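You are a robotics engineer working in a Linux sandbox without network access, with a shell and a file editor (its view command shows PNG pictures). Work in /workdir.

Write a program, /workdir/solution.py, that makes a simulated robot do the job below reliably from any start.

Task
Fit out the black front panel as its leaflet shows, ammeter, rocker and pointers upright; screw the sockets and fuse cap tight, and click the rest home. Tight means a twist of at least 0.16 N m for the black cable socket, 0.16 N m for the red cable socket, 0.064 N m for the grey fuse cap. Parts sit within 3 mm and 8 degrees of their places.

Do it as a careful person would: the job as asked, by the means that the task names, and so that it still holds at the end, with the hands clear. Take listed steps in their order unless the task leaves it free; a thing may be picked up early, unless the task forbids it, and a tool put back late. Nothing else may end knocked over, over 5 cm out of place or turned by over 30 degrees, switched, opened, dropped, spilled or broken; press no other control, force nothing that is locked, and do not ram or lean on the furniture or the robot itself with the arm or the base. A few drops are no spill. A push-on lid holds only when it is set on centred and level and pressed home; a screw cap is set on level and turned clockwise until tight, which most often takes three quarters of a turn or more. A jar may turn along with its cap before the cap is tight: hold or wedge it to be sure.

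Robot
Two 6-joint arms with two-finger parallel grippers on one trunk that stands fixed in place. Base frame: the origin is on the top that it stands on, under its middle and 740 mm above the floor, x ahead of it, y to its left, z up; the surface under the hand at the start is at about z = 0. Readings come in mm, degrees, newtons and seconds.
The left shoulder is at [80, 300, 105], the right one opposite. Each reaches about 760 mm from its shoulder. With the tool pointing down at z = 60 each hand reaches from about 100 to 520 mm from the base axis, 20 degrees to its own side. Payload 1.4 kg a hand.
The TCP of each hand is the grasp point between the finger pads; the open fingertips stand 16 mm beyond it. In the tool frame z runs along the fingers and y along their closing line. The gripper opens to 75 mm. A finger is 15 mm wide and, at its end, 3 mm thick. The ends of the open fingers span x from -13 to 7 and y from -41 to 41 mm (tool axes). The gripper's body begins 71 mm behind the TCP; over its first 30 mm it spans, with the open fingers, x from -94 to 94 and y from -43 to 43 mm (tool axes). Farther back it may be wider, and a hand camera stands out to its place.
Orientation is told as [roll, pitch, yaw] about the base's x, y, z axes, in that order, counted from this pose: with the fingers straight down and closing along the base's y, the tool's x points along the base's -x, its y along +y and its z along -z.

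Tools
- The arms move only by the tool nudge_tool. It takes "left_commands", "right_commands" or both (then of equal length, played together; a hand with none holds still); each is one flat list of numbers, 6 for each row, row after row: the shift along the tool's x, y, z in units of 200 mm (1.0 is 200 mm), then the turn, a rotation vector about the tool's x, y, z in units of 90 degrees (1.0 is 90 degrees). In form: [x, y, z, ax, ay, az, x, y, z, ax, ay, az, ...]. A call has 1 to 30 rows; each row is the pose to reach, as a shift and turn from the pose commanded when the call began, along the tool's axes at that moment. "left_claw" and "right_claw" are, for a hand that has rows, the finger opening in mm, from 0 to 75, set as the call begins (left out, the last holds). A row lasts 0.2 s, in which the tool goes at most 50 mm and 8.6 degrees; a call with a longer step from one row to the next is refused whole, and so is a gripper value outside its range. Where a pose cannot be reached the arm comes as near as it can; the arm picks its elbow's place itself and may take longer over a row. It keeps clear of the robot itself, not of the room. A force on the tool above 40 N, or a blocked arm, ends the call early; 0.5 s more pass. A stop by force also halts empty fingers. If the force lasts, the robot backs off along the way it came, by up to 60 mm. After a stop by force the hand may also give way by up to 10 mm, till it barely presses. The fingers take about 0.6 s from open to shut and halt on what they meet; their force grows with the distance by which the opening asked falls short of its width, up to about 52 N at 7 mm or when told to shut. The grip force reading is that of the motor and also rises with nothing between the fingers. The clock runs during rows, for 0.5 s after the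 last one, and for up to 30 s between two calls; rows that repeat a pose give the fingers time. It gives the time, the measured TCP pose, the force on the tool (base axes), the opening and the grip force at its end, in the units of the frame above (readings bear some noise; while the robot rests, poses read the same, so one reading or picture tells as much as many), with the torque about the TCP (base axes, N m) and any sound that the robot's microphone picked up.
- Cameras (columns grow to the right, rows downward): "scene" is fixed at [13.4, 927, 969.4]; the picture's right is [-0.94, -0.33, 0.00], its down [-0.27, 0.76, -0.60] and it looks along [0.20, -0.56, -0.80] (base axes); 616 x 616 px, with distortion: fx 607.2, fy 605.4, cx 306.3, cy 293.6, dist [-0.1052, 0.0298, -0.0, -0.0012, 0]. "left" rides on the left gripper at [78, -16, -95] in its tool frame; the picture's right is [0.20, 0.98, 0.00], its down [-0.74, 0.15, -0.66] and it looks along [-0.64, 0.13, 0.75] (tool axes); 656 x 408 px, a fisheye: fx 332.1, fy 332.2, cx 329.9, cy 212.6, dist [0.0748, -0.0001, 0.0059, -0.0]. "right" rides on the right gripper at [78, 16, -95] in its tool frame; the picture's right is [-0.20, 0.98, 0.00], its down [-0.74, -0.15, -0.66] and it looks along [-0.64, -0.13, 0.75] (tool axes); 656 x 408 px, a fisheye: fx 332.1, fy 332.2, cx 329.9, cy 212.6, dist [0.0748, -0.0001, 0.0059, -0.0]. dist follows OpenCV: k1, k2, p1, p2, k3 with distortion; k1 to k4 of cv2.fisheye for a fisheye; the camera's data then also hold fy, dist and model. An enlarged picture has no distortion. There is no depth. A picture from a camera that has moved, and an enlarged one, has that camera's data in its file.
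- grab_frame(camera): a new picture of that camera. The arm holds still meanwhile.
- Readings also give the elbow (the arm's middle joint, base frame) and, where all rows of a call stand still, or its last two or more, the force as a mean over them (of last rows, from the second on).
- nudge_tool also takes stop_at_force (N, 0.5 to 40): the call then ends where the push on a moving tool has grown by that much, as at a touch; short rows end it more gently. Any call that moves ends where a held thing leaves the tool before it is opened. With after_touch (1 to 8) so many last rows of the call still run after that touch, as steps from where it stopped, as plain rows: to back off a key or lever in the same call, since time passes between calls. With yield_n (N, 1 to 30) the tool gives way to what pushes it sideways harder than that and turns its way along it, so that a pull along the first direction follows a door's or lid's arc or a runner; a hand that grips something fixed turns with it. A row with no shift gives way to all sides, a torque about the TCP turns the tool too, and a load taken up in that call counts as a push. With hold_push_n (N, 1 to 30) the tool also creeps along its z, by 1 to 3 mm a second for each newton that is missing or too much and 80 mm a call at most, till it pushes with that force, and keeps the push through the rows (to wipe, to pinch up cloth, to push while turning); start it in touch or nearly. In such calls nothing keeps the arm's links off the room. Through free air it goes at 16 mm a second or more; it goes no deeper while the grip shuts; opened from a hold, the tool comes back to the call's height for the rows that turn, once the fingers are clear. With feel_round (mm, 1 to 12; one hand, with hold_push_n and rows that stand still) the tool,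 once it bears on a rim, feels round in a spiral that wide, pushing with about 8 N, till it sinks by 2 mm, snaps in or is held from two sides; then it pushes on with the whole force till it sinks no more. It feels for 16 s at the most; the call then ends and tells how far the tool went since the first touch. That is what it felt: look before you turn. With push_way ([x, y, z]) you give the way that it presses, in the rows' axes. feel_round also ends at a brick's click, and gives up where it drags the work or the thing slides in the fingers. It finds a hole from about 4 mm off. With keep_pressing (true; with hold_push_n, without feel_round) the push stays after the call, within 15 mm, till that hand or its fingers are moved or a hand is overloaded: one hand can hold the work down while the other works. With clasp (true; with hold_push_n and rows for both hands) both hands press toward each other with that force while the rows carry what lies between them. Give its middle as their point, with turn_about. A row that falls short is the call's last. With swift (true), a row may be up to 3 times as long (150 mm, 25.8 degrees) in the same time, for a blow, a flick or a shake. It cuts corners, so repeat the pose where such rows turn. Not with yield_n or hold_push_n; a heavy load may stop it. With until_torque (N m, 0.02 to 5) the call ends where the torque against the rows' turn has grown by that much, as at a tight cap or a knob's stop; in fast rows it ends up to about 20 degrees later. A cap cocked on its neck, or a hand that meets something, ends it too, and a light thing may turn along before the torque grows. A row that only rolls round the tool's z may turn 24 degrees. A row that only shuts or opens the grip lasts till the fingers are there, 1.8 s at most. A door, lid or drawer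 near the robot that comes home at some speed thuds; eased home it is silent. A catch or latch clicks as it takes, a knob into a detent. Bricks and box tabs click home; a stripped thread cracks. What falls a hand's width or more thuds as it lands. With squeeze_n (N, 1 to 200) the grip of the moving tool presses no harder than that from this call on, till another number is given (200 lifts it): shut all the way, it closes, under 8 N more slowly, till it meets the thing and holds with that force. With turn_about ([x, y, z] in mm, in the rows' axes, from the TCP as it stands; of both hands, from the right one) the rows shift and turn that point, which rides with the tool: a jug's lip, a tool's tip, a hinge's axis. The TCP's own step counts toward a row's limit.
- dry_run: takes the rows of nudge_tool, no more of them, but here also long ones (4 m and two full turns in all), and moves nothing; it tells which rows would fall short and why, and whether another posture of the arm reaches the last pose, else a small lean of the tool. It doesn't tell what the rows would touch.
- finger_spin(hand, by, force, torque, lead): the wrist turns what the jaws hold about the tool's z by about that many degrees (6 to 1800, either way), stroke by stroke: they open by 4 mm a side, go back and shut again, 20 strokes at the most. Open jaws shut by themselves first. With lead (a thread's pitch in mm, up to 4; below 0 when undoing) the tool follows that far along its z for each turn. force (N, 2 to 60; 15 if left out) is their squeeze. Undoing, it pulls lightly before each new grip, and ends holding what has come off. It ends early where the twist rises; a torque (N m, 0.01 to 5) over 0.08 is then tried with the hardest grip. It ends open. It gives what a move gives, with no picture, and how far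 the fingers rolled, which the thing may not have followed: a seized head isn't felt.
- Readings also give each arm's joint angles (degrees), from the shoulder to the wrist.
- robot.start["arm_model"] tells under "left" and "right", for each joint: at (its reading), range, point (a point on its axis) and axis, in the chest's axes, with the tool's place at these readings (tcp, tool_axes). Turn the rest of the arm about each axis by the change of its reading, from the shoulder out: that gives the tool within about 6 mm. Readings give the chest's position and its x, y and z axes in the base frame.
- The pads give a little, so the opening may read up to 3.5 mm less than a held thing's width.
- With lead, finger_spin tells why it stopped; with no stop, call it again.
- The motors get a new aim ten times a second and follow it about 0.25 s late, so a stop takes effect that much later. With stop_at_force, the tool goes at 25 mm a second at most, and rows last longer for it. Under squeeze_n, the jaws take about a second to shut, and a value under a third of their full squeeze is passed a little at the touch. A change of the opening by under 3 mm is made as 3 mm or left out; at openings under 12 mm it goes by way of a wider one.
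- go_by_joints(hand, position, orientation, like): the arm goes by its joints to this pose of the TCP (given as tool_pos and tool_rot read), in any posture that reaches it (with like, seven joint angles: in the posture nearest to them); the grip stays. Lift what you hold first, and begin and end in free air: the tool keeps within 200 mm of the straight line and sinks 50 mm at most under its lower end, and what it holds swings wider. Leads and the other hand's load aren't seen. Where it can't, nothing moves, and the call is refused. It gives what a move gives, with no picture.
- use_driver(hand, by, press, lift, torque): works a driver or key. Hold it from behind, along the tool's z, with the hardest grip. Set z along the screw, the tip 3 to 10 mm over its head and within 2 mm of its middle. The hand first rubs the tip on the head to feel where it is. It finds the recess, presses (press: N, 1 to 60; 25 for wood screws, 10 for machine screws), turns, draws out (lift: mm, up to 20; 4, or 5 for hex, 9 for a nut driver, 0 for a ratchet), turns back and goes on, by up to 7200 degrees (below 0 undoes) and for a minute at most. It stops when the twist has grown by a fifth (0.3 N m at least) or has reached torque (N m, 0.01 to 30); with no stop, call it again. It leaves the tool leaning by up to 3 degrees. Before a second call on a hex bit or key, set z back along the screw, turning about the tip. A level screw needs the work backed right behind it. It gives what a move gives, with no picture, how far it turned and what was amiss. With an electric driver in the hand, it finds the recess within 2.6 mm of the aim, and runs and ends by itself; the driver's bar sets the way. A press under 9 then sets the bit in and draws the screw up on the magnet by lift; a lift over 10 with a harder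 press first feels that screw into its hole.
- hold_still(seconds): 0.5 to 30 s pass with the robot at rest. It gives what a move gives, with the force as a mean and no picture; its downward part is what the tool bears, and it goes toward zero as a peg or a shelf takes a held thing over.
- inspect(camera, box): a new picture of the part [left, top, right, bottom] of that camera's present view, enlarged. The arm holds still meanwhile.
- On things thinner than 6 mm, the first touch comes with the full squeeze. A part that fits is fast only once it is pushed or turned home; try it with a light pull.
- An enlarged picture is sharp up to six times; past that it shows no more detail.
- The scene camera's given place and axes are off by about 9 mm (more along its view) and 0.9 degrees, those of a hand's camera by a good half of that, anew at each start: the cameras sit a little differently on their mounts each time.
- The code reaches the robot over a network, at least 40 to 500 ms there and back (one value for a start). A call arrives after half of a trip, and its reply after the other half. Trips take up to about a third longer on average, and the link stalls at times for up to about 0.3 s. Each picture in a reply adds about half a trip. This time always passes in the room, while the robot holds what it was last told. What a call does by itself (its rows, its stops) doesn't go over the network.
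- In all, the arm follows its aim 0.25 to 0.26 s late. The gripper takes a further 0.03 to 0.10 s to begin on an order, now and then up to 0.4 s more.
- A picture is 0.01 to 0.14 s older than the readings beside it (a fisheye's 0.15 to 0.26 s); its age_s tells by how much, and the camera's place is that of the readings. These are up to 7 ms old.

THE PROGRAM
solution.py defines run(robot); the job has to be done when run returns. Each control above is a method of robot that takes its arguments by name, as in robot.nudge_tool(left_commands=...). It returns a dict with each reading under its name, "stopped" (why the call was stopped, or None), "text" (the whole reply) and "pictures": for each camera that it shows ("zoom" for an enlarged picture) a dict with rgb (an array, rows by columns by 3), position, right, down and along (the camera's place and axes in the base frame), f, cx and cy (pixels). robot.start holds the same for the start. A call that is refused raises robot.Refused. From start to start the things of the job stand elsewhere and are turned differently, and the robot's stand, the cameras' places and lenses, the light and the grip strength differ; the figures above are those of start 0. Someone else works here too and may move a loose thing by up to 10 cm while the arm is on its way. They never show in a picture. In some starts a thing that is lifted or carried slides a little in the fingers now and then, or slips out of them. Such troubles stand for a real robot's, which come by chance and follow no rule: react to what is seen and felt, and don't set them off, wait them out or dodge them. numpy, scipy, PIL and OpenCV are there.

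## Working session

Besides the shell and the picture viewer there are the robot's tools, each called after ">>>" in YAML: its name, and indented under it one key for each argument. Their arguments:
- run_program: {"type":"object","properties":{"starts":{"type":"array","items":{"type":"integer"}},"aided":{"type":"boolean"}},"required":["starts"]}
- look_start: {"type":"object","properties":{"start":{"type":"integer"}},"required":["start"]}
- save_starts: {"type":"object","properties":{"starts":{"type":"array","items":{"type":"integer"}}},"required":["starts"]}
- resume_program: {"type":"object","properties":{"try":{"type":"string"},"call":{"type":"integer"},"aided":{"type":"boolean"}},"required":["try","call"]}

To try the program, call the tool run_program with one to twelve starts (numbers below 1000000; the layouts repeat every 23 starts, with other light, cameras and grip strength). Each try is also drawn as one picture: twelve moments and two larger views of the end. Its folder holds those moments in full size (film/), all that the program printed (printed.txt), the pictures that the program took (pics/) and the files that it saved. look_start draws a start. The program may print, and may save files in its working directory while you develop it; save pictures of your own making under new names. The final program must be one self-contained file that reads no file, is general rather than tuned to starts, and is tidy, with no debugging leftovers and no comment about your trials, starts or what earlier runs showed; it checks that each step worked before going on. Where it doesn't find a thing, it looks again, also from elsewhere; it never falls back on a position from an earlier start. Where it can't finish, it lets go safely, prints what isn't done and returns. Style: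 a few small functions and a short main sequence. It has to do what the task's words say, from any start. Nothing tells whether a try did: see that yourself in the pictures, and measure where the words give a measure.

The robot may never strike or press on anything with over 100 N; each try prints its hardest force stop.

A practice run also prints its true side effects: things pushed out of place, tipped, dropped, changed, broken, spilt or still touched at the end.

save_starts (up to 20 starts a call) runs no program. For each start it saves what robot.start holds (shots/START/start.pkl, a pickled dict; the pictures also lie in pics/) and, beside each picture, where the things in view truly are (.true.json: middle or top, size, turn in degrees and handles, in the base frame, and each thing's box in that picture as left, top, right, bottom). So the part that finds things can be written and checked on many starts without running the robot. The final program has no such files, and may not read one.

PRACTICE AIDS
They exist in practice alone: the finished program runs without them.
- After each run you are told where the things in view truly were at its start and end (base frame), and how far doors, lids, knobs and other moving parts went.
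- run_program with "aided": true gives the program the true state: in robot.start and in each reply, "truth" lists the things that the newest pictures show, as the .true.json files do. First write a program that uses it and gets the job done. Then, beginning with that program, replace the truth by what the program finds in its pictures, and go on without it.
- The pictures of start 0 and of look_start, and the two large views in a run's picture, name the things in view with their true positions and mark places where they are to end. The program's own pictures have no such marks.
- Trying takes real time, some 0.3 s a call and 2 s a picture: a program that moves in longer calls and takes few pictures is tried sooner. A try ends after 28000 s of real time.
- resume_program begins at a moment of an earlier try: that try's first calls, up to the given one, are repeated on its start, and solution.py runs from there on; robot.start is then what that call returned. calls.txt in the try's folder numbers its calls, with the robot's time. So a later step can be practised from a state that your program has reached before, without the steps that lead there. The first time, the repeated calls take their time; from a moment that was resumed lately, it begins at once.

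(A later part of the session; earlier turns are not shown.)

```bash
cd /workdir/dev; cat geo.py kin.py vis.py models.py
```

```text
from dataclasses import dataclass


import cv2
import numpy as np
from numpy.linalg import inv, norm
from scipy.ndimage import gaussian_filter1d, grey_opening
from scipy.optimize import least_squares
from scipy.spatial import ConvexHull
from scipy.spatial.transform import Rotation

# ---------------------------------------------------------------- poses (4x4, mm, degrees)


def shift(x=0.0, y=0.0, z=0.0):
    T = np.eye(4)
    T[:3, 3] = x, y, z
    return T


def turn(x=0.0, y=0.0, z=0.0):
    T = np.eye(4)
    T[:3, :3] = cv2.Rodrigues(np.radians([float(x), y, z]))[0]
    return T


def motion(v):
    return shift(*v[:3]) @ turn(*v[3:])


def upright(x, y, yaw, z=0.0):
    return shift(x, y, z) @ turn(z=yaw)


def six(T):
    """The shift and rotation vector of a pose; the inverse of motion()."""
    return np.r_[T[:3, 3], Rotation.from_matrix(T[:3, :3]).as_rotvec(degrees=True)]


def apply(T, points):
    return np.asarray(points, float) @ T[:3, :3].T + T[:3, 3]


def heading(v):
    return np.degrees(np.arctan2(v[1], v[0]))


def wrap(angle):
    return (angle + 180) % 360 - 180


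# ---------------------------------------------------------------- the left arm's kinematics

FOOT = np.array([60.0, 300.0, 105.0])
# Each joint: its offset from the joint before, its axis, its reading in the straight posture.
JOINTS = [(FOOT, (0, 0, -1), 0), ((20, 0, 0), (0, 1, 0), 0), ((0, 0, 264), (0, 1, 0), 90),
          ((245, 0, 60), (0, 1, 0), 0), ((74, 0, 0), (0, 0, 1), 90), ((0, 0, 0), (-1, 0, 0), 0)]
LOWEST, HIGHEST = np.array([-148, -88, 2, -88, 2, -118]), np.array([173, 118, 175, 88, 178, 118])
TOOL = shift(166.3, 0, -44) @ turn(y=90)
DOWN = turn(y=180)


def links(q):
    frames, T = [], np.eye(4)
    for (offset, axis, straight), angle in zip(JOINTS, q):
        T = T @ shift(*offset) @ turn(*np.multiply(axis, angle - straight))
        frames.append(T)
    return frames


def tool_at(q):
    return links(q)[-1] @ TOOL


def joints_for(T):
    """The joint angles for a tool pose (elbow up); NaN where it is out of reach."""
    wrist = (T @ inv(TOOL))[:3, 3] - FOOT
    swing = heading(wrist)
    wrist, z = apply(turn(z=-swing), [wrist, T[:3, 2]])
    pitch = np.radians(90 + wrap(heading((z[0], -z[2])) - 90))
    out, up = wrist[0] - 20 - 74 * np.cos(pitch), wrist[2] + 74 * np.sin(pitch)
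    span = np.hypot(out, up)
    cosine = (span ** 2 + 264 ** 2 - 245 ** 2 - 60 ** 2) / (2 * span * 264)
    if abs(cosine) > 1:
        return np.full(6, np.nan)
    lean = np.arctan2(out, up) - np.arccos(cosine)
    fore = np.arctan2(264 * np.cos(lean) - up, out - 264 * np.sin(lean)) + np.arctan2(60, 245)
    q = np.r_[-swing, np.degrees([lean, fore - lean + np.pi / 2, pitch - fore, np.arccos(-z[1])]), 0]
    q[5] = -heading((inv(tool_at(q)) @ T)[:3, 0])
    return q


def slack_of(q):
    """Degrees to the nearest joint limit."""
    return np.nan_to_num(np.minimum(q - LOWEST, HIGHEST - q).min(), nan=-90)


def loads(q):
    """The torque of gravity on each joint, in N m."""
    frames = links(q)
    masses = [(mass, apply(T, centre)) for T, mass, centre in zip(
        frames, (0, 1.3, 0.9, 0.46, 0.35, 0.55),
        ((0, 0, 0), (0, 0, 132), (122, 0, 54), (55, 0, 54), (35, 0, 0), (75, 0, 0)))]
    torques = []
    for k, (T, (_, axis, _)) in enumerate(zip(frames, JOINTS)):
        lever = sum(mass * (centre - T[:3, 3]) for mass, centre in masses[k:])
        axis = T[:3, :3] @ axis
        torques.append(0.00981 * (axis[1] * lever[0] - axis[0] * lever[1]))
    return np.array(torques)


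def downward(position, yaw, tilt=0.0):
    """A tool pose with the fingers down; tilt leans them away from the camera's side."""
    return shift(*position) @ turn(z=yaw) @ turn(y=-tilt) @ DOWN


def read_tool(reply):
    T = shift(*reply["left_tool_pos"])
    T[:3, :3] = Rotation.from_euler("xyz", reply["left_tool_rot"], degrees=True).as_matrix()
    return T @ DOWN


def read_camera(picture):
    T = shift(*picture["position"])
    axes = np.array([picture["right"], picture["down"], picture["along"]], float).T
    T[:3, :3] = Rotation.from_matrix(axes).as_matrix()
    return T


# ---------------------------------------------------------------- shapes


def circle(diameter, z, x=0.0, y=0.0, n=32):
    a = np.linspace(0, 2 * np.pi, n, endpoint=False)
    return np.c_[x + diameter / 2 * np.cos(a), y + diameter / 2 * np.sin(a), np.full(n, z)]


def oblong(length, width, z, x=0.0, y=0.0):
    return np.array([[x + i * length / 2, y + j * width / 2, z]
                     for i, j in ((1, 1), (-1, 1), (-1, -1), (1, -1))])


def lathe(*rings):
    return np.vstack([circle(*ring) for ring in rings])


def block(length, width, low, high, x=0.0, y=0.0):
    return np.vstack([oblong(length, width, z, x, y) for z in (low, high)])


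def trace(a, b, step):
    """Points along the line from a to b, each with the line's direction."""
    n = max(1, round(norm(b - a) / step))
    points = a + np.outer((np.arange(n) + 0.5) / n, b - a)
    return np.c_[points, np.tile((b - a) / norm(b - a), (n, 1))]


class Shape:
    """Coloured convex solids, with outlines and white strokes drawn on faces that look up."""

    def __init__(self, solids, outlines=(), strokes=(), step=1.5):
        self.solids, self.corners = solids, np.vstack([points for _, points in solids])
        self.middle = (self.corners.min(0) + self.corners.max(0)) / 2
        self.radius = norm(self.corners - self.middle, axis=1).max()
        self.planes, edges = [], []
        for _, points in solids:
            hull = ConvexHull(points)
            self.planes.append(np.unique(hull.equations.round(4), axis=0))
            normal = hull.equations[:, :3]
            for face, k in np.ndindex(*hull.neighbors.shape):
                other = hull.neighbors[face, k]
                bend = normal[face] @ normal[other]
                if other > face and bend < 0.9999:
                    ends = points[np.delete(hull.simplices[face], k)]
                    edges += [[*s, *normal[face], *normal[other], bend < 0.85, 0]
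                              for s in trace(*ends, step)]
        sides = [(a, b, 0) for loop in outlines for a, b in zip(loop, np.roll(loop, 1, 0))]
        for a, b, white in sides + [(a, b, 1) for a, b in np.array(strokes, float)]:
            edges += [[*s, 0, 0, 1, 0, 0, 1, 1, white] for s in trace(a, b, step)]
        self.edges = np.array(edges)

    def hits(self, eye, points, margin=0.0):
        """For each solid, the share of the way from eye to each point at which it is met."""
        found = []
        for planes in self.planes:
            rate = (points - eye) @ planes[:, :3].T + 1e-12
            share = -(planes[:, :3] @ eye + planes[:, 3] - margin) / rate
            enter = np.where(rate < 0, share, 0).max(1)
            found.append(np.where(enter < np.where(rate > 0, share, 9).min(1), enter, np.inf))
        return np.array(found)

    def seen_edges(self, eye):
        e = self.edges
        one, other = (((eye - e[:, :3]) * e[:, k:k + 3]).sum(1) > 0 for k in (6, 9))
        e = e[(one != other) | (one & (e[:, 12] > 0))]
        return e[self.hits(eye, e[:, :3], -0.05).min(0) > 1]


# ---------------------------------------------------------------- pictures


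def to_pixels(lens, points):
    """Where points, given in the camera's own axes, appear in its picture."""
    side = norm(points[..., :2], axis=-1, keepdims=True) + 1e-9
    if "dist" in lens:
        angle = np.arctan2(side, points[..., 2:])
        radius = angle * np.polyval([*lens["dist"][3::-1], 1], angle ** 2)
    else:
        radius = side / np.maximum(points[..., 2:], 1e-3)
    focal = lens["f"], lens.get("fy", lens["f"])
    return points[..., :2] / side * radius * focal + (lens["cx"], lens["cy"])


class View:
    """A picture, the pose of its camera and the (shape, pose) pairs that block its sight."""

    def __init__(self, picture, camera, screens=()):
        self.lens, self.camera, self.screens = picture, camera, list(screens)
        self.rgb = cv2.GaussianBlur(picture["rgb"].astype(np.float32), (0, 0), 0.7)
        self.clear = np.pad(np.ones(np.subtract(self.rgb.shape[:2], 2), np.float32), 1)
        for shape, pose in self.screens:
            self.cover(shape, pose)

    def cover(self, shape, pose):
        """Strikes what a shape hides out of the map of clear pixels."""
        for _, points in shape.solids:
            points = apply(pose, points)
            chords = np.linspace(points[:, None], points[None], 7).reshape(-1, 3)
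            hull = cv2.convexHull(np.int32(np.clip(self.pixels(chords), -9999, 9999)))
            cv2.fillConvexPoly(self.clear, hull, 0)
            cv2.polylines(self.clear, [hull], True, 0, int(self.lens["f"] / 60))

    @property
    def table(self):
        """The colour of the table: that of most of the plain, lighter pixels."""
        rgb = self.rgb[::6, ::6][self.clear[::6, ::6] > 0]
        light = rgb.min(1)
        return np.median(rgb[light >= np.percentile(light, 40)], 0)

    def pixels(self, points):
        return to_pixels(self.lens, apply(inv(self.camera), points))

    def sample(self, pixels, image=None):
        maps = pixels.astype(np.float32)
        return cv2.remap(self.rgb if image is None else image, maps[..., 0], maps[..., 1],
                         cv2.INTER_LINEAR, borderMode=cv2.BORDER_REPLICATE)

    def shows(self, points):
        u = self.pixels(points)
        seen = ((u > 3) & (u < np.array(self.rgb.shape[1::-1]) - 4)).all(1)
        for shape, pose in self.screens:
            back = inv(pose)
            seen &= shape.hits(apply(back, self.camera[:3, 3]), apply(back, points), 1.5).min(0) > 1
        return seen

    def edges(self, shape, pose):
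        """Visible edge points of a shape, their pixels, normals and which are white strokes."""
        e = shape.seen_edges((inv(pose) @ self.camera)[:3, 3])
        e = e[self.shows(apply(pose, e[:, :3]))]
        u = self.pixels(apply(pose, e[:, :3]))
        along = self.pixels(apply(pose, e[:, :3] + 0.1 * e[:, 3:6])) - u
        across = along[:, ::-1] * (1, -1) / (norm(along, axis=1, keepdims=True) + 1e-9)
        return e[:, :3], u, across, e[:, 13] > 0

    def scale(self, pose):
        """Pixels to the millimetre at a pose."""
        return self.lens["f"] / norm(pose[:3, 3] - self.camera[:3, 3])


def match_edges(view, shape, pose, reach):
    """Looks across each visible edge, up to reach mm, for where the picture has it."""
    points, u, across, white = view.edges(shape, pose)
    if len(points) < 8:
        return None
    scale = view.scale(pose)
    span = max(reach * scale, 2.0)
    steps = np.arange(-int(2 * span + 3 * scale) - 8, int(2 * span + 3 * scale) + 9) / 2
    profile = np.sqrt(view.sample(u[:, None] + steps[:, None] * across[:, None]) + 10)
    blur = 2 * max(0.8, span / 10)
    strength = norm(gaussian_filter1d(profile, blur, 1, order=1), axis=2) * blur
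    line = gaussian_filter1d(profile.min(2), 2 * max(0.6, 0.4 * scale), 1)
    line -= grey_opening(line, size=(1, int(2 * max(6, 3.5 * scale)) | 1))
    strength[white] = line[white] / 2
    left, peak, right = strength[:, :-2], strength[:, 1:-1], strength[:, 2:]
    steps = steps[1:-1]
    peaks = peak * ((peak >= left) & (peak > right) & (abs(steps) <= span))
    best = np.arange(len(u)), (np.sqrt(peaks) * np.exp(-(steps / span) ** 2)).argmax(1)
    bulge = (right - left)[best] / np.maximum(2 * peak - left - right, 1e-6)[best]
    offset = steps[best[1]] + np.clip(bulge, -1, 1) / 4
    weight = peaks[best] ** 2 / (peaks[best] ** 2 + 0.25 ** 2)
    return points, across, (u * across).sum(1) + offset, weight, max(span / 4, 0.5)


def align(view, shape, start, slack, tries=1500):
    """The pose near start whose white strokes best cover the picture's, by a narrowing search."""
    rng, size = np.random.default_rng(0), view.scale(start)
    grey = np.sqrt(view.rgb.min(2) + 10)
    ground = cv2.morphologyEx(grey, cv2.MORPH_OPEN, np.ones((int(max(6, 4 * size)) | 1,) * 2))
    marks = (grey - ground > 1) & (ground < 0.85 * np.percentile(grey, 95))
    gap = cv2.distanceTransform((~marks).astype(np.uint8), cv2.DIST_L2, 3) / size
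    eye = (inv(start) @ view.camera)[:3, 3]
    for width in (1, 0.5, 0.3, 0.2, 0.12, 0.07, 0.04):
        points, u, _, white = view.edges(shape, start)
        if white.sum() < 8:
            break
        slopes = np.array([view.pixels(apply(start @ motion(probe), points[white])) - u[white]
                           for probe in np.eye(6) * 0.01]) / 0.01
        moves = rng.normal(size=(tries, 6)) * slack * width
        moves[0] = 0
        far = view.sample(u[white] + np.tensordot(moves, slopes, 1), gap)
        start = start @ motion(moves[np.minimum(far, 1 + 5 * width).mean(1).argmin()])
    return start


def fit(view, shape, start, slack, axes=np.eye(4), reaches=(2, 1.3, 0.8, 0.5, 0.4)):
    """Lays a shape onto a picture's edges, near start (slack: six spreads along and about axes).

    Returns its pose and the share of its visible edges that the picture bears out."""
    pivot = shift(*apply(start, shape.middle) - axes[:3, 3]) @ axes
    x, support, local = np.zeros(6), 0.0, inv(pivot) @ start
    for reach in reaches:
        matches = match_edges(view, shape, pivot @ motion(x) @ local, reach)
        if matches is None:
            return start, 0.0
        points, across, aim, weight, spread = matches
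        errors = np.array([(view.pixels(apply(pivot @ motion(x + probe) @ local, points))
                            * across).sum(1) - aim for probe in np.eye(7, 6, -1) * 0.01]) / spread
        error, slope = errors[0], (errors[1:] - errors[0]).T / 0.01
        prior, change = np.diag(10 / np.square(slack)), np.zeros(6)
        for _ in range(6):
            trust = weight / (1 + (error + slope @ change) ** 2)
            change = -np.linalg.solve((slope.T * trust) @ slope + prior,
                                      (slope.T * trust) @ error + prior @ x)
        x += change
        support = np.mean(weight * (abs(error + slope @ change) < 2))
    return pivot @ motion(x) @ local, support
PANEL_TOP = 50.0


def panel_shape():
    dots = [(-2 + r * np.cos(a), y + r * np.sin(a)) for y, r in ((54, 22), (-4, 18))
            for a in np.radians(np.arange(-120, 121, 24))] + [(-103, 60), (-103, -60)]
    strokes = [((x - i, y - j, 0), (x + i, y + j, 0)) for x, y in dots
               for i, j in ((0.1, 0), (0, 0.1))]
    strokes += [((x, -82, 0), (x, 82, 0)) for x in (108.7, -34.8)]
    strokes += [((-28, y, 0), (102, y, 0)) for y in (88.8, -88.8)]
    outlines = [circle(20.3, 0, 72, y, 16) for y in (-22, -64)]
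    return Shape([("dark", block(230, 190, -20, 0))], outlines, strokes, step=4)


def finger_shape(side):
    sections = [(16, -4.5, 7, 0, 3), (-10, -27.5, 7.3, 0.5, 7), (-33, -45, 9, 1, 11),
                (-60, -93, 11, 0, 25), (-80, -94, 11, 0, 27)]
    rings = [[(x, side * y, z) for x in s[:2] for y in s[2:]] for z, *s in sections]
    return Shape([("dark", np.array(a + b, float)) for a, b in zip(rings, rings[1:])])


PANEL = panel_shape()
# The panel's base, its clamps and the rack beside it, in the panel's frame.
FIXTURE = Shape([(None, points) for points in (
    block(230, 190, -20, 0), block(262, 231, -50, -40), block(141, 37, -50, -36, y=-170),
    *(block(21, 22, -40, 5, x, y) for x in (-95, 95) for y in (-101, 101)))], step=50)
# The left arm's foot and the trunk, in the base frame.
STAND = Shape([(None, block(74, 204, 0, 20, 60, 300)), (None, lathe((70, 0), (70, 130)) + FOOT * (1, 1, 0)),
               (None, lathe((120, 0), (120, 400)))], step=50)
FINGERS = {side: finger_shape(side) for side in (1, -1)}
```

```bash
cd /workdir/dev; cat parts.py match.py arm.py
```

```text
# ---------------------------------------------------------------- the parts


@dataclass(eq=False)
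class Part:
    """A part's own frame has its origin under its middle, z up and x to the panel's top."""

    name: str
    shape: Shape
    seat: tuple          # its origin in the panel's frame when it is home
    travel: float        # how far it goes in from the first touch
    grip: float          # the height at which the pads take it
    widths: tuple        # across its y and x there; one width if it is round
    rests: tuple         # the tilts in which it lies still, the usual ones first
    usual: int = 1       # how many of those are usual
    mark: tuple = ()     # points that are light and points that are darker when it is upright
    lean: float = 0.0    # the most that the tool may lean from its axis to fit it
    twist: float = 0.0   # N m, if it is screwed in

    def middle(self, pose):
        return apply(pose, self.shape.middle)

    def resting(self, x, y, yaw, tilt):
        T = upright(0, 0, yaw) @ turn(*tilt) @ shift(*-self.shape.middle)
        return shift(x, y, -apply(T, self.shape.corners)[:, 2].min()) @ T

    def lies(self, x, y, rests):
        """The poses in which it may lie at a place, as far as they look different."""
        for tilt in rests:
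            symmetry = 360 if 0 < max(tilt) < 180 else 90 * len(set(self.widths)) * (len(self.widths) - 1)
            for yaw in range(0, symmetry or 1, 15):
                yield self.resting(x, y, yaw, tilt)


def stroke(x0, x1, ys, z):
    return [(x, y, z) for x in np.linspace(x0, x1, 6) for y in ys]


def lens(colour, y):
    shape = Shape([("dark", lathe((8.4, 0), (10, 1), (10, 13))), (None, lathe((16, 13), (16, 15.4))),
                   (colour, lathe((14.4, 15.4), (14.4, 25.5), (12, 28.4), (7.6, 30)))], step=0.8)
    return Part(f"{colour} lens", shape, (72, y, -13), 13, 22, (16,), ((0, 95), (0, 0), (0, 180)), lean=65)


def knob(colour, size, y):
    body, top = 0.83 * size, 0.68 * size
    shape = Shape([("dark", lathe((size, 0), (size, 2.5))), ("dark", lathe((body, 2.5), (body, 19.5))),
                   (colour, lathe((top, 19.5), (top, 20.4)))], step=1)
    mark = stroke(3, top / 2 - 1.5, [0], 21), stroke(3, top / 2 - 1.5, (-2.2, 2.2), 20.5)
    return Part(f"{colour} knob", shape, (-2, y, 3), 12, 11, (body,), ((0, 0), (0, 99), (0, 180)), mark=mark)


def socket(name, colour, y):
    shape = Shape([("yellow", lathe((22, 0), (22, 15))), (colour, lathe((36, 15), (36, 18))),
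                   (colour, lathe((33.3, 18), (33.3, 32))), ("yellow", lathe((17, 32), (17, 33)))], step=1)
    return Part(name, shape, (-75, y, -15), 15, 24, (33.3,), ((0, 0), (0, 65), (0, 95), (0, 180)), twist=0.16)


METER = Shape([("dark", block(45, 45, 0, 22)), ("pale", block(52, 52, 22, 34.7))])
ROCKER = Shape([("dark", block(27, 19, 0, 19)), ("dark", block(32, 24, 19, 28)),
                ("red", block(25.5, 17.2, 28, 32))], step=1)
FUSE = Shape([(None, lathe((8, 0), (10, 1), (10, 9))), ("pale", lathe((9.5, 9), (9.5, 29))),
              (None, lathe((10, 29), (10, 37), (8, 38)))], step=0.8)
CAP = Shape([("dark", lathe((21.5, 0), (21.5, 20)))], step=0.8)

PARTS = [  # in the leaflet's order
    Part("ammeter", METER, (68, 45, -22), 22, 28, (52, 52), ((0, 0), (0, 81), (0, 180)),
         mark=(stroke(15, 21, (-18, 0, 18), 35), stroke(-21, -15, (-18, 0, 18), 35))),
    Part("rocker", ROCKER, (2, -62, -19), 19, 24.5, (24, 32), ((0, 0), (82, 0), (0, 82), (0, 180)), 2,
         mark=(stroke(-7.5, -4.5, (-3.2, 3.2), 32), stroke(4.5, 7.5, (-3.2, 3.2), 32))),
    lens("green", -22), lens("yellow", -64),
    socket("black socket", "dark", 60), socket("red socket", "red", -60),
    Part("fuse", FUSE, (-75, 0, -22), 30, 31, (10,), ((0, 0), (0, 90)), lean=60),
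    Part("fuse cap", CAP, (-75, 0, 4), 8, 12, (21.5,), ((0, 0), (0, 90)), twist=0.064),
    knob("red", 36, 54), knob("blue", 28, -4)]
# ---------------------------------------------------------------- recognising parts

HUES = {"red": 2, "yellow": 46, "green": 138, "blue": 224}


def ramp(value, zero, one):
    return np.clip((value - zero) / (one - zero), 0, 1)


def colour_maps(rgb):
    """How well each pixel, given relative to the table's colour, suits each colour's name."""
    red, green, blue = np.moveaxis(rgb, -1, 0)
    hue, top = heading((2 * red - green - blue, 1.732 * (green - blue))), rgb.max(-1)
    vivid = ramp((top - rgb.min(-1)) / (top + 0.15), 0.14, 0.3)
    maps = {name: vivid * ramp(abs(wrap(hue - own)), 32, 16) for name, own in HUES.items()}
    maps["dark"] = (1 - vivid) * ramp(top, 0.72, 0.5)
    maps["pale"] = 1 - vivid - maps["dark"]
    return maps


def edge_maps(image, faint):
    """Two maps that hold each edge's direction, and its strength up to one."""
    dx, dy = (cv2.Sobel(image, -1, *order, scale=1 / 8) for order in ((1, 0), (0, 1)))
    power = (dx * dx + dy * dy).sum(2) + faint ** 2
    return (dx * dx - dy * dy).sum(2) / power, (2 * dx * dy).sum(2) / power


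class Patch:
    """The piece of a view round a point, set square to the line of sight."""

    def __init__(self, view, point, radius):
        self.view, self.eye, sight = view, view.camera[:3, 3], point - view.camera[:3, 3]
        side = np.cross(view.camera[:3, 1], sight)
        self.axes = np.array([a / norm(a) for a in (side, np.cross(sight, side), sight)])
        self.fine = np.clip(0.8 * view.scale(shift(*point)), 0.8, 1.6)
        self.focal, self.half = self.fine * norm(sight), int(radius * self.fine)
        steps = np.arange(-2 * self.half, 2 * self.half + 1) / (2 * self.fine)
        pixels = view.pixels(point + np.dstack(np.meshgrid(steps, steps)) @ self.axes[:2])
        self.rgb = cv2.pyrDown(view.sample(pixels))
        self.clear = view.sample(pixels[::2, ::2], view.clear)
        lit = self.rgb[self.clear > 0.5] / view.table
        lit = np.clip(np.percentile(lit.min(1), 65), 0.6, 1.5) if len(lit) else 1
        self.rgb /= np.float32(view.table * lit)
        self.colours = colour_maps(self.rgb)
        self.edges = edge_maps(np.sqrt(self.rgb + 0.05), 0.022)

    def pixels(self, points):
        local = (points - self.eye) @ self.axes.T
        return local[..., :2] / local[..., 2:] * self.focal + self.half

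    def paint(self, shape, pose):
        """A small picture of a shape, as one mask for each colour, and that picture's corner."""
        u, level = self.pixels(apply(pose, shape.corners)), apply(inv(pose), self.eye)[2]
        corner = np.floor(u.min(0) - 4 * self.fine)
        size = np.ceil(u.max(0) + 4 * self.fine - corner).astype(int)
        names = list(dict.fromkeys(colour for colour, _ in shape.solids))
        label = np.zeros(size[::-1] * 3, np.uint8)
        for colour, points in sorted(shape.solids, key=lambda s: -abs(s[1][:, 2].mean() - level)):
            hull = np.int32(16 * (3 * (self.pixels(apply(pose, points)) - corner) + 1))
            cv2.fillConvexPoly(label, cv2.convexHull(hull), 1 + names.index(colour), shift=4)
        return {name: cv2.resize(np.float32(label == k), size, interpolation=cv2.INTER_AREA)
                for k, name in enumerate(["round", *names])}, corner

    def match(self, shape, pose, axes, reach=25):
        """How well a shape suits the patch, and its best pose, slid along two given axes."""
        masks, corner = self.paint(shape, pose)
        if max(masks["round"].shape) > len(self.rgb):
            return 0.0, pose

        def total(image, mask):
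            return cv2.matchTemplate(np.float32(image * self.clear), mask, cv2.TM_CCORR)

        def mean(found, mask, unseen):
            spare = 0.1 * mask.sum() + 12 * self.fine
            return (found + unseen * spare) / (total(1, mask) + spare)

        drawn = edge_maps(cv2.GaussianBlur(np.dstack(list(masks.values())), (0, 0), 0.6), 0.25)
        outline = mean(sum(map(total, self.edges, drawn)), np.hypot(*drawn), 0)
        rim = cv2.dilate(1 - masks["round"], np.ones((int(7 * self.fine) | 1,) * 2))
        masks["round"] *= rim
        colours = [mean(total(self.colours["pale" if name == "round" else name], mask), mask, 0.6)
                   for name, mask in masks.items() if name]
        score = outline * (np.mean(colours, 0) + np.min(colours, 0)) / 2
        rows, columns = np.indices(score.shape)
        near = np.hypot(columns - corner[0], rows - corner[1]) < reach * self.fine
        _, best, _, place = cv2.minMaxLoc(score * near)
        middle = apply(pose, shape.middle)
        slope = self.pixels(middle + axes) - self.pixels(middle)
        return best, shift(*np.linalg.solve(slope.T, place - corner) @ axes) @ pose
# ---------------------------------------------------------------- the arm

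# What the readings miss: joint offsets (6), sag (4), the camera's seat (6), the foot's seat (3).
USUAL_ERRORS = np.r_[np.zeros(6), 0.04, 0.04, 0.55, 0.4, np.zeros(9)]
ERROR_SPREADS = np.r_[0.01, 0.5, 0.5, 3, 3, 3, 0.04, 0.04, 0.25, 0.25,
                      6, 6, 6, 0.3, 0.3, 0.3, 2, 0.3, 0.3]
CRUISE = 140


def bend(q, errors):
    return errors[:6] + np.r_[0, errors[6:10], 0] * loads(q)


def footing(errors):
    return motion([0, 0, *errors[16:], 0])


def true_tool(read, errors):
    q = joints_for(read)
    return footing(errors) @ tool_at(q + bend(q, errors))


def line(a, b, step=45.0, angle=7.5):
    """Poses from a (left out) straight to b."""
    v = six(inv(a) @ b)
    n = int(max(norm(v[:3]) / step, norm(v[3:]) / angle)) + 1
    return [a @ motion(v * k / n) for k in range(1, n + 1)]


def raised(T):
    """The joint angles of a pose at cruising height, over T or as near as the arm gets."""
    up = shift(z=max(CRUISE - T[2, 3], 0)) @ T
    out = np.r_[T[:2, 3] - FOOT[:2], 0]
    for share in np.linspace(0, 1, 11):
        q = joints_for(shift(*out * share * (300 / norm(out) - 1)) @ up)
        if 30 < q[2] < 150 and (norm(out) > 200 or share > 0.35):
            break
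    return np.clip(q, LOWEST + 5, HIGHEST - 5)


def route(a, b):
    """Poses from a up to cruising height, across and down to b."""
    start, end = raised(a), raised(b)
    stops = [a, *map(tool_at, np.linspace(start, end, int(abs(end - start).max() / 5) + 2)), b]
    return [T for pair in zip(stops, stops[1:]) for T in line(*pair)]


def gaze(target, distance, lean=0, side=0, spin=0):
    """A tool pose with the target in the camera's clear view, nearer or leaning more if need be."""
    for nearer, more in np.ndindex(12, 8):
        T = shift(*target) @ turn(z=heading(target - FOOT)) @ turn(y=-lean - 3 * more)
        aim = (78, -16, -95) + max(distance - 12 * nearer, 170) * np.array([-0.4, 0.1, 0.91])
        T = T @ turn(x=side) @ turn(z=spin) @ DOWN @ shift(*-aim)
        if slack_of(joints_for(T)) > 5 and joints_for(T)[1] > -48:
            return T
    return tool_at(raised(downward(target, heading(target - FOOT))))


class Arm:
    """The left arm, addressed by where its fingers truly are."""

    def __init__(self, robot):
        self.robot, self.errors, self.sightings = robot, USUAL_ERRORS, []
        self.lens = robot.start["pictures"]["left"]
        self.mount = inv(read_tool(robot.start)) @ read_camera(self.lens)
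        self.heed(robot.start)

    def heed(self, reply):
        self.reply, self.read, self.width = reply, read_tool(reply), reply["left_width"]
        return reply

    @property
    def pose(self):
        return true_tool(self.read, self.errors)

    @property
    def camera(self):
        return self.pose @ self.mount @ motion(self.errors[10:16])

    def rows(self, poses):
        joints = [joints_for(inv(footing(self.errors)) @ T) for T in poses]
        joints = [q - bend(q, self.errors) for q in joints]
        moves = [six(inv(self.read) @ tool_at(q)) for q in joints if np.isfinite(q).all()]
        return np.ravel(np.array(moves) / (200, 200, 200, 90, 90, 90)).tolist()

    def follow(self, poses, **options):
        for k in range(0, len(poses), 30):
            self.heed(self.robot.nudge_tool(left_commands=self.rows(poses[k:k + 30]), **options))
            if self.reply["stopped"]:
                break
        return self.reply

    def stay(self, rows=2, **options):
        return self.heed(self.robot.nudge_tool(left_commands=[0.0] * 6 * rows, **options))

    def move(self, goal, within=np.inf, **options):
        """Goes straight to a pose, then trims what the soft joints leave over."""
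        for _ in range(4):
            self.follow(line(self.pose, goal, 25) + [goal], **options)
            if self.reply["stopped"] or norm(self.pose[:3, 3] - goal[:3, 3]) < within:
                break

    def travel(self, goal, **options):
        self.follow(route(self.pose, goal) + [goal], **options)

    def can_reach(self, *poses):
        """Asks the robot about poses near its own body, which it would stop short of."""
        if all(norm(T[:2, 3] - FOOT[:2]) > 230 and norm(T[:2, 3]) > 260 for T in poses):
            return True
        return "fall short" not in self.robot.dry_run(left_commands=self.rows(poses))["text"]

    def look(self, target=None, radius=45):
        """The hand camera's whole view, or an enlarged one of a ball round the target."""
        if target is None:
            picture = self.robot.grab_frame(camera="left")["pictures"]["left"]
        else:
            point, size = apply(inv(self.camera), target), np.array(self.lens["rgb"].shape[1::-1])
            half = np.clip(self.lens["f"] * radius / norm(point), 55, 200)
            middle = np.clip(to_pixels(self.lens, point), half, size - half)
            box = [int(v) for v in (*(middle - half), *(middle + half))]
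            picture = self.robot.inspect(camera="left", box=box)["pictures"]["zoom"]
        fingers = [(FINGERS[side], self.pose @ shift(y=side * self.width / 2)) for side in FINGERS]
        return View(picture, self.camera, fingers)

    def calibrate(self, panel):
        """Fits the arm's errors to all sightings of the panel and returns the panel's pose."""
        def misfit(x):
            errors, back = x[3:], inv(upright(*x[:3], PANEL_TOP))
            mount = self.mount @ motion(errors[10:16])
            gaps = [six(inv(seen) @ back @ true_tool(read, errors) @ mount)
                    for read, seen in self.sightings]
            return np.r_[np.ravel(np.array(gaps) / (0.6, 0.6, 0.5, 0.15, 0.15, 0.15)),
                         (errors - USUAL_ERRORS) / ERROR_SPREADS]

        start = np.r_[panel[:2, 3], heading(panel[:, 0]), self.errors]
        x = least_squares(misfit, start, loss="soft_l1", ftol=1e-4).x
        self.errors = x[3:]
        return upright(*x[:3], PANEL_TOP)
```

```bash
cd /workdir/dev; cat panel.py bench.py plan.py tail.py e6.py
```

```text
# ---------------------------------------------------------------- the panel

PANEL_VIEWS = [(290, 10, 0, 0), (200, 0, 0, 0), (210, 0, -20, 75), (210, 25, 5, 90),
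               (250, 10, 20, 30), (200, 0, 15, -70), (220, 25, -10, -80), (240, 25, -15, 0)]


def darkest_patch(view):
    """Where a dark slab of the panel's size lies on the lighter table."""
    xs, ys = np.arange(0, 700, 4.0), np.arange(0, 800, 4.0)
    cells = np.stack(np.meshgrid(xs, ys, [PANEL_TOP], indexing="ij"), -1).reshape(-1, 3)
    seen = view.shows(cells).reshape(len(xs), -1)
    grey = view.sample(view.pixels(cells).reshape(len(xs), -1, 2)).max(2)
    dark = np.where(grey < 0.62 * np.percentile(grey[seen], 75), 1.0, -1.0) * seen
    inner, outer = (cv2.boxFilter(dark, -1, size, normalize=False) for size in ((47, 57), (67, 77)))
    score = (2 * inner - outer) * np.outer(abs(xs - 330) < 130, abs(ys - 400) < 200)
    i, j = np.unravel_index(score.argmax(), dark.shape)
    return shift(xs[i], ys[j], PANEL_TOP)


def sight_panel(arm, view, guess, doubt):
    """Fits the panel near a guess that may be off by doubt mm; a good fit counts as a sighting."""
    rng, best = np.random.default_rng(0), (guess, 0.0)
    for k in range(1 + int(doubt / 2)):
        start = guess @ shift(*rng.normal(size=2) * doubt * min(k, 1))
        start = align(view, PANEL, start, doubt * np.array([1, 1, 0.4, 0.17, 0.17, 0.17]))
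        found = fit(view, PANEL, start, (30, 30, 20, 6, 6, 6), reaches=(3, 2, 1.5, 1, 0.5, 0.5))
        best = max(best, found, key=lambda pair: pair[1])
        if best[1] > 0.72:
            break
    note("panel", six(best[0]), best[1], k)
    if best[1] < 0.6:
        return None
    arm.sightings.append((arm.read, inv(best[0]) @ view.camera))
    return best[0]


def find_panel(arm):
    """Finds the panel, and calibrates the arm by looking at it from several sides."""
    panel, middle = None, np.array([330, 400, PANEL_TOP])
    for stance in PANEL_VIEWS * 2:
        arm.travel(gaze(middle, *stance), left_claw=75)
        view = arm.look()
        guess = darkest_patch(view) if panel is None else panel
        seen = sight_panel(arm, view, guess, 16 / (1 + len(arm.sightings)))
        if seen is not None:
            panel = arm.calibrate(seen)
            middle = panel[:3, 3]
        if len(arm.sightings) == len(PANEL_VIEWS):
            break
    return panel
# ---------------------------------------------------------------- the loose parts on the table

FLAT = np.eye(3)[:2]
TABLE = np.stack(np.meshgrid(np.arange(20, 680, 4.0), np.arange(-180, 820, 4.0), 12.0,
                             indexing="ij"), -1)[:, :, 0]
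# Bearing and range from the arm's foot, then the stance of the look.
SURVEY = [(-50, 200, 280, -5), (-42, 420, 350, 10), (-15, 470, 350, 10), (15, 260, 330, 0, -20, 90),
          (45, 430, 350, 10), (65, 220, 280, -5), (0, 170, 280, -5)]


def polar(bearing, distance):
    return apply(upright(*FOOT[:2], bearing), (distance, 0, 0))


def things_in(views, panel):
    """The places on the table where most views show something other than its plain top."""
    busy = []
    for view in views:
        image = np.sqrt(view.rgb / view.table + 0.05)
        size = int(view.lens["f"] / 16) | 1
        plain = cv2.medianBlur(np.uint8(np.clip(image * 150, 0, 255)), 2 * size + 1) / 150
        odd = np.float32(ramp(norm(image - plain, axis=2), 0.05, 0.3)) * view.clear
        odd, u = cv2.GaussianBlur(odd, (0, 0), size / 7), view.pixels(TABLE)
        seen = (norm(TABLE - view.camera[:3, 3], axis=2) < 520) & (view.sample(u, view.clear) > 0.9)
        busy.append(np.ma.masked_where(~seen, view.sample(u, odd)))
    busy = np.ma.median(np.ma.stack(busy), 0).filled(0)
    x, y, _ = np.moveaxis(apply(inv(panel), TABLE), -1, 0)
    busy[(x > -135) & (abs(y) < 120) | (x > 135) & (abs(y) < 190)] = 0
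    busy = cv2.GaussianBlur(busy, (0, 0), 1.5)
    return TABLE[(busy == cv2.dilate(busy, np.ones((7, 7)))) & (busy > 0.05)]


def best_match(patch, shape, poses, axes=FLAT, reach=25):
    return max((patch.match(shape, pose, axes, reach) for pose in poses), key=lambda pair: pair[0])


def identify(views, place, parts, wanted):
    """For each part, how well it suits the thing at a place, and its pose there."""
    def worth(view):
        ring = view.pixels(place + circle(40, 0, n=8))[None]
        return view.scale(shift(*place)) * (view.sample(ring, view.clear).mean() - 0.4)

    patches = [Patch(view, place, 72) for view in sorted(views, key=worth)[:-4:-1] if worth(view) > 0]
    shown = {hue for hue in HUES for patch in patches if patch.colours[hue].sum() > 20}
    for part in parts if patches else ():
        if part.name.split()[0] not in HUES.keys() - shown:
            poses = part.lies(*place[:2], part.rests if part is wanted else part.rests[:part.usual])
            score, pose = best_match(patches[0], part.shape, poses, reach=max(25, part.shape.radius))
            scores = [patch.match(part.shape, pose, FLAT, 6)[0] for patch in patches[1:]]
            yield np.mean([score, *scores]), part, oriented(patches[0].view, part, pose)


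def oriented(view, part, pose):
    """The pose, turned about the part's own axis to where its mark shows best."""
    if not part.mark or pose[2, 2] < 0.4:
        return pose
    step = 1 if len(part.widths) == 1 else 90 * len(set(part.widths))
    poses = [pose @ turn(z=angle) for angle in range(0, 360, step)]
    light, dark = (view.sample(view.pixels(np.array([apply(T, points) for T in poses]))).min(2).mean(1)
                   for points in part.mark)
    return poses[np.argmax(light - dark)]


class Bench:
    """What is known of the table: the panel, the parts still loose and other things."""

    def __init__(self, arm, panel):
        self.arm, self.panel = arm, panel
        self.loose, self.places, self.clutter, self.empty = list(PARTS), {}, [], []

    def look(self, *aim):
        view = self.arm.look(*aim)
        view.cover(FIXTURE, self.panel)
        view.cover(STAND, np.eye(4))
        return view

    def seat(self, part):
        return self.panel @ shift(*part.seat)

    def survey(self, wanted=None, swing=0):
        """Looks over the whole table and gives each loose part the place that suits it best."""
        views = []
        for bearing, distance, *stance in SURVEY:
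            self.arm.travel(gaze(polar(bearing + swing, distance), *stance), left_claw=0)
            views.append(self.look())
        things = things_in(views, self.panel)
        found = [match for place in things for match in identify(views, place, self.loose, wanted)]
        self.places, taken = {}, []
        for score, part, pose in sorted(found, key=lambda match: -match[0]):
            middle = part.middle(pose)
            barred = taken + [place for missed, place in self.empty if missed is part]
            if score > 0.15 and part not in self.places and all(norm(middle - p) > 22 for p in barred):
                self.places[part] = pose
                taken.append(middle)
                note("survey", part.name, score, middle, pose[2, 2], heading(pose[:, 0]))
        self.clutter = [place for place in things if all(norm(place - p) > 48 for p in taken)]

    def measure(self, part):
        """Takes a close look at a part; where it is not, its place is forgotten."""
        place = part.middle(self.places.pop(part))
        view = self.look(place, 60)
        found = sorted(identify([view], place, self.loose, part), key=lambda match: -match[0])
        note("measure", part.name, [(p.name, round(s, 2)) for s, p, _ in found[:3]])
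        for score, seen, pose in found:
            if seen is part and score > max(0.22, 0.85 * found[0][0]):
                pose, support = fit(view, part.shape, pose, (4, 4, 2, 1, 1, 10))
                self.places[part] = oriented(view, part, pose)
                note("  at", part.middle(pose), "low", apply(pose, part.shape.corners)[:, 2].min(), "tilt", pose[2, 2], "yaw", heading(self.places[part][:, 0]), support)
                show(view, part.shape, self.places[part], part)
                return True
        self.empty.append((part, place))
        return False
# ---------------------------------------------------------------- choosing grasps

PAD = 12.0  # the point of the pads that takes a part lies this far beyond the TCP


def skin(*solids, step):
    """Points all over the faces of convex solids."""
    points = [weights @ solid[face] for solid in solids for face in ConvexHull(solid).simplices
              for n in [int(np.ptp(solid[face], axis=0).max() / step) + 1]
              for weights in [np.array([(i, j, n - i - j) for i in range(n + 1)
                                        for j in range(n + 1 - i)]) / n]]
    points = np.vstack(points)
    return points[np.unique((points / step * 1.5).round(), axis=0, return_index=True)[1]]


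FINGER_SKIN = np.vstack([FINGERS[1].corners] + [
    skin(points, step=step) for (_, points), step in zip(FINGERS[1].solids, (3, 6, 9, 12))])
BODY_SKIN = skin(block(112, 92, -135, -68, -42), block(36, 40, -118, -72, 78, -17),
                 block(60, 30, -130, -95, 35, -17), step=14)
WRIST_SKIN = skin(block(150, 76, -40, 92, 40), step=25)


def hand_points(T, q, opening):
    finger = FINGER_SKIN + (0, opening / 2, 0)
    hand = apply(T, np.vstack([finger, finger * (1, -1, 1), BODY_SKIN]))
    return np.vstack([hand, apply(links(q)[3], WRIST_SKIN)])


class Relief:
    """The heights of all that stands on the table, save one part, tightly and with room to spare."""

    CORNER = np.array([-200, -300])

    def __init__(self, bench, part):
        things = [(FIXTURE, bench.panel), (STAND, np.eye(4))]
        things += [(p.shape, bench.seat(p)) for p in PARTS if p not in bench.loose]
        things += [(p.shape, pose) for p, pose in bench.places.items() if p is not part]
        solids = [apply(pose, points) for shape, pose in things for _, points in shape.solids]
        x, y = np.indices((1100, 1300)) + self.CORNER[:, None, None]
        ahead, across = (row[0] * x + row[1] * y + row[3] for row in inv(bench.panel)[:2])
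        leaflets = np.where(abs(across) < 235, ahead - 135, 0)
        if part in bench.places:  # the other job's leaflet may stand anywhere beside or behind it
            near_x, near_y, _ = part.middle(bench.places[part])
            foot = np.where(y < near_y - 35, 478, max(478, near_x + 25))
            leaflets = np.maximum(leaflets, np.where(y < 130, x - foot, 0))
        heights = np.float32(np.clip(1.95 * leaflets, 0, 270))
        self.tight = cv2.dilate(self.add(heights, solids), np.ones((3, 3)))
        clutter = [lathe((40, 0), (40, 18)) + place for place in bench.clutter]
        self.roomy = cv2.dilate(self.add(heights, clutter), np.ones((13, 13)))

    def add(self, heights, solids):
        drawn = np.zeros_like(heights)
        for points in sorted(solids, key=lambda points: points[:, 2].max()):
            outline = cv2.convexHull(np.int32(points[:, 1::-1] - self.CORNER[::-1] + 0.5))
            cv2.fillConvexPoly(drawn, outline, points[:, 2].max())
        return np.maximum(heights, drawn, out=heights)

    def cost(self, T, opening):
        """How awkward a tool pose is; infinite where the hand cannot be."""
        q = joints_for(T)
        if slack_of(q) < 6 or q[2] < 22:
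            return np.inf
        points = hand_points(T, q, opening)
        cells = tuple(np.clip(points[:, :2] - self.CORNER + 0.5, 0, 1099).astype(int).T)
        gaps = points[:, 2] - self.tight[cells]
        if gaps.min() < 0.5:
            return np.inf
        crowded = np.mean(points[:, 2] < self.roomy[cells] + 3)
        near_foot = max(85 - norm(points[points[:, 2] < 190, :2] - FOOT[:2], axis=1).min(), 0)
        return 30 * crowded ** 0.5 + near_foot / 3 + 10 / slack_of(q) + 4 / (1 + np.percentile(gaps, 35))


@dataclass
class Grasp:
    tool: np.ndarray     # the tool's pose on the table
    held: np.ndarray     # the part's pose in the tool, once the fingers have squared it
    opening: float
    cost: float

    @property
    def lean(self):
        return np.degrees(np.arccos(np.clip(-self.held[2, 2], -1, 1)))


def grasps(relief, part, pose, skew):
    """The ways in which the hand can take a part, the best first."""
    pad, found = apply(pose, (0, 0, part.grip)), []
    for spin, lean in np.ndindex(24 if len(part.widths) == 1 else 4, 72):
        spin *= 15 if len(part.widths) == 1 else 90
        axis = pose[:3, :2] @ (-np.sin(np.radians(spin)), np.cos(np.radians(spin)))
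        if abs(axis[2]) > 0.12:
            continue
        held = inv(downward((0, 0, part.grip), spin, 5 * lean - 180) @ shift(z=-PAD))
        tool = shift(*pad) @ turn(z=skew) @ shift(*-pad) @ pose @ inv(held)
        if tool[2, 2] < -0.68:
            across = apply(inv(tool) @ pose, part.shape.corners)
            width = 2 * abs(across[across[:, 2] < 17, 1]).max()
            cost, opening = min((relief.cost(tool, width + spare) - spare / 4, min(width + spare, 75))
                                for spare in (6, 13))
            if cost < np.inf and width < 71:
                cost += relief.cost(hover(tool), opening) / 4 + abs(skew) / 2
                found.append(Grasp(tool, held, opening, cost + 7 * np.arccos(min(-tool[2, 2], 1))))
    return sorted((grasp for grasp in found if grasp.cost < np.inf), key=lambda grasp: grasp.cost)


def hover(T):
    return shift(z=20) @ T @ shift(z=-30)


def docks(bench, relief, part, held):
    """The cost and the part's pose of each way to bring it home in this grasp, the best first."""
    opening = max(part.widths) + 8
    poses = [bench.seat(part) @ turn(z=yaw) for yaw in range(0, 1 if part.mark else 360, 15)]
    costs = [max(relief.cost(shift(z=up) @ pose @ inv(held), opening) for up in (1, part.travel + 20))
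             for pose in poses]
    return sorted([pair for pair in zip(costs, poses) if pair[0] < np.inf], key=lambda pair: pair[0])


def depots(relief, part):
    """Poses for setting a part down in the clearest places, to take it anew; the handiest first."""
    room = cv2.distanceTransform(np.uint8(relief.roomy == 0), cv2.DIST_L2, 3)
    spots = [polar(b, r) for b in range(-60, 75, 6) for r in (200, 240, 280, 320, 360)]
    spots = [p for p in spots if 100 < p[0] and 20 < p[1] < 640]
    spots.sort(key=lambda p: -room[tuple((p[:2] - relief.CORNER).astype(int))])
    steady = part.shape.middle[2] < 1.7 * min(part.widths) / 2 + 2
    for rank, tilt in enumerate(sorted(part.rests, key=max)):
        if max(tilt) < 180 and (steady or max(tilt)):
            for spot in spots[:12:2]:
                for top in (90, -90, 60, -60, 30, -30, 0) if max(tilt) else range(0, 360, 30):
                    yaw = heading(spot - FOOT) + top - heading(turn(*tilt)[:, 2])
                    yield rank, part.resting(*spot[:2], yaw, tilt)


def choose_grasp(bench, part):
    """A grasp, and where to set the part down first if it cannot be fitted from that one."""
    relief, pose = Relief(bench, part), bench.places[part]
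    square = grasps(relief, part, pose, 0)
    direct = [(grasp.cost + cost, grasp) for grasp in square if grasp.lean <= part.lean + 1
              for cost, _ in docks(bench, relief, part, grasp.held)[:1]]
    for cost, grasp in sorted(direct, key=lambda pair: pair[0])[:8]:
        if cost < 16 and bench.arm.can_reach(grasp.tool):
            note("plan direct", cost, len(square), len(direct), grasp.opening)
            return grasp, None
    skewed = [grasp for skew in (-40, -20, 20, 40) for grasp in grasps(relief, part, pose, skew)
              ] if len(part.widths) > 1 or pose[2, 2] < 0.9 else []
    ranked = sorted(square + skewed, key=lambda grasp: grasp.cost)[:60]
    usable = [g for g in ranked if g.cost < ranked[0].cost + 25]
    ways = [(30 * rank + grasp.cost + relief.cost(tool, grasp.opening + 6), grasp, depot)
            for rank, depot in depots(relief, part) for grasp in usable
            for tool in [depot @ inv(grasp.held)] if tool[2, 2] < -0.6 and abs(tool[2, 1]) < 0.1]
    tried = []
    for cost, grasp, depot in sorted(ways, key=lambda way: way[0]):
        if cost < np.inf and id(grasp) not in tried:
            tried.append(id(grasp))
            if bench.arm.can_reach(grasp.tool):
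                note("plan depot", cost, len(usable), len(ways), len(tried), depot[:3, 3], depot[2, 2])
                return grasp, depot
    return None, None
import pickle, time
np.set_printoptions(precision=2, suppress=True, linewidth=200)
LOG = open('log.txt', 'w'); RECS = []; T0 = time.time()
def note(*a):
    print(f'[{time.time()-T0:5.0f}]', *[round(float(x), 2) if isinstance(x, (float, np.floating)) else x for x in a], file=LOG, flush=True)
def extra(r): return ' / '.join(l for l in r['text'].split('\n') if l and not l.startswith(('left_', 'right_', 'chest', 'clock', 'left joints allow', 'right joints allow')))
class Spy:
    def __init__(s, robot): s.robot = robot; s.start = robot.start; s.Refused = robot.Refused; s.n = 0
    def __getattr__(s, name):
        def f(**k):
            r = getattr(s.robot, name)(**k); s.n += 1
            o = {a: b for a, b in k.items() if a not in ('left_commands', 'camera', 'hand')}
            if name in ('inspect', 'grab_frame'): note(f'#{s.n}', name)
            elif name == 'dry_run': note(f'#{s.n}', name, r['text'][:150])
            else: note(f'#{s.n}', name[:6], len(k.get('left_commands', [])) // 6, o or '', 't', r['clock'], r['left_tool_pos'], 'F', r['left_ft_force'], 'Tz', r['left_torque'][2], 'w', r['left_width'], r['left_grip_force'], extra(r))
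            return r
        return f
_look = Arm.look
def look(self, *a, **k):
    v = _look(self, *a, **k)
    RECS.append(dict(n=self.robot.n, lens={k: x for k, x in v.lens.items() if k != 'rgb'}, camera=v.camera, pose=self.pose, read=self.read, width=self.width, errors=self.errors, tag=getattr(self, 'tag', '')))
    pickle.dump(RECS, open('recs.pkl', 'wb'))
    return v
Arm.look = look
def truths(robot):
    t = robot.start['truth']
    if isinstance(t, dict): t = [x for v in t.values() for x in (v['things'] if isinstance(v, dict) else v)]
    return {x['name']: x for x in t}
SV=[(-45, 420, 350, 10,0,0), (-10, 450, 350, 10,0,0), (50, 420, 350, 10,0,0), (65, 200, 280, -5,0,0), (10, 170, 280, -5,0,0), (-45, 200, 280, -5,0,0),
 (-30, 330, 330, 0, 20,-90), (20, 330, 330,0,-20,90), (60, 330, 330,0,-20,90)]
def polar(az,r): return FOOT * (1, 1, 0) + r * np.array([np.cos(np.radians(az)), np.sin(np.radians(az)), 0])
def run(robot):
    robot = Spy(robot); arm = Arm(robot)
    panel = find_panel(arm); note('PANEL', six(panel), arm.errors)
    pickle.dump((panel, arm.errors, arm.sightings), open('cal.pkl', 'wb'))
    arm.tag = 'survey'
    for az, r, *st in SV:
        p = polar(az,r)
        arm.travel(gaze(p, *st), left_claw=0); arm.look()
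        if r>400: arm.look(p,400)
```

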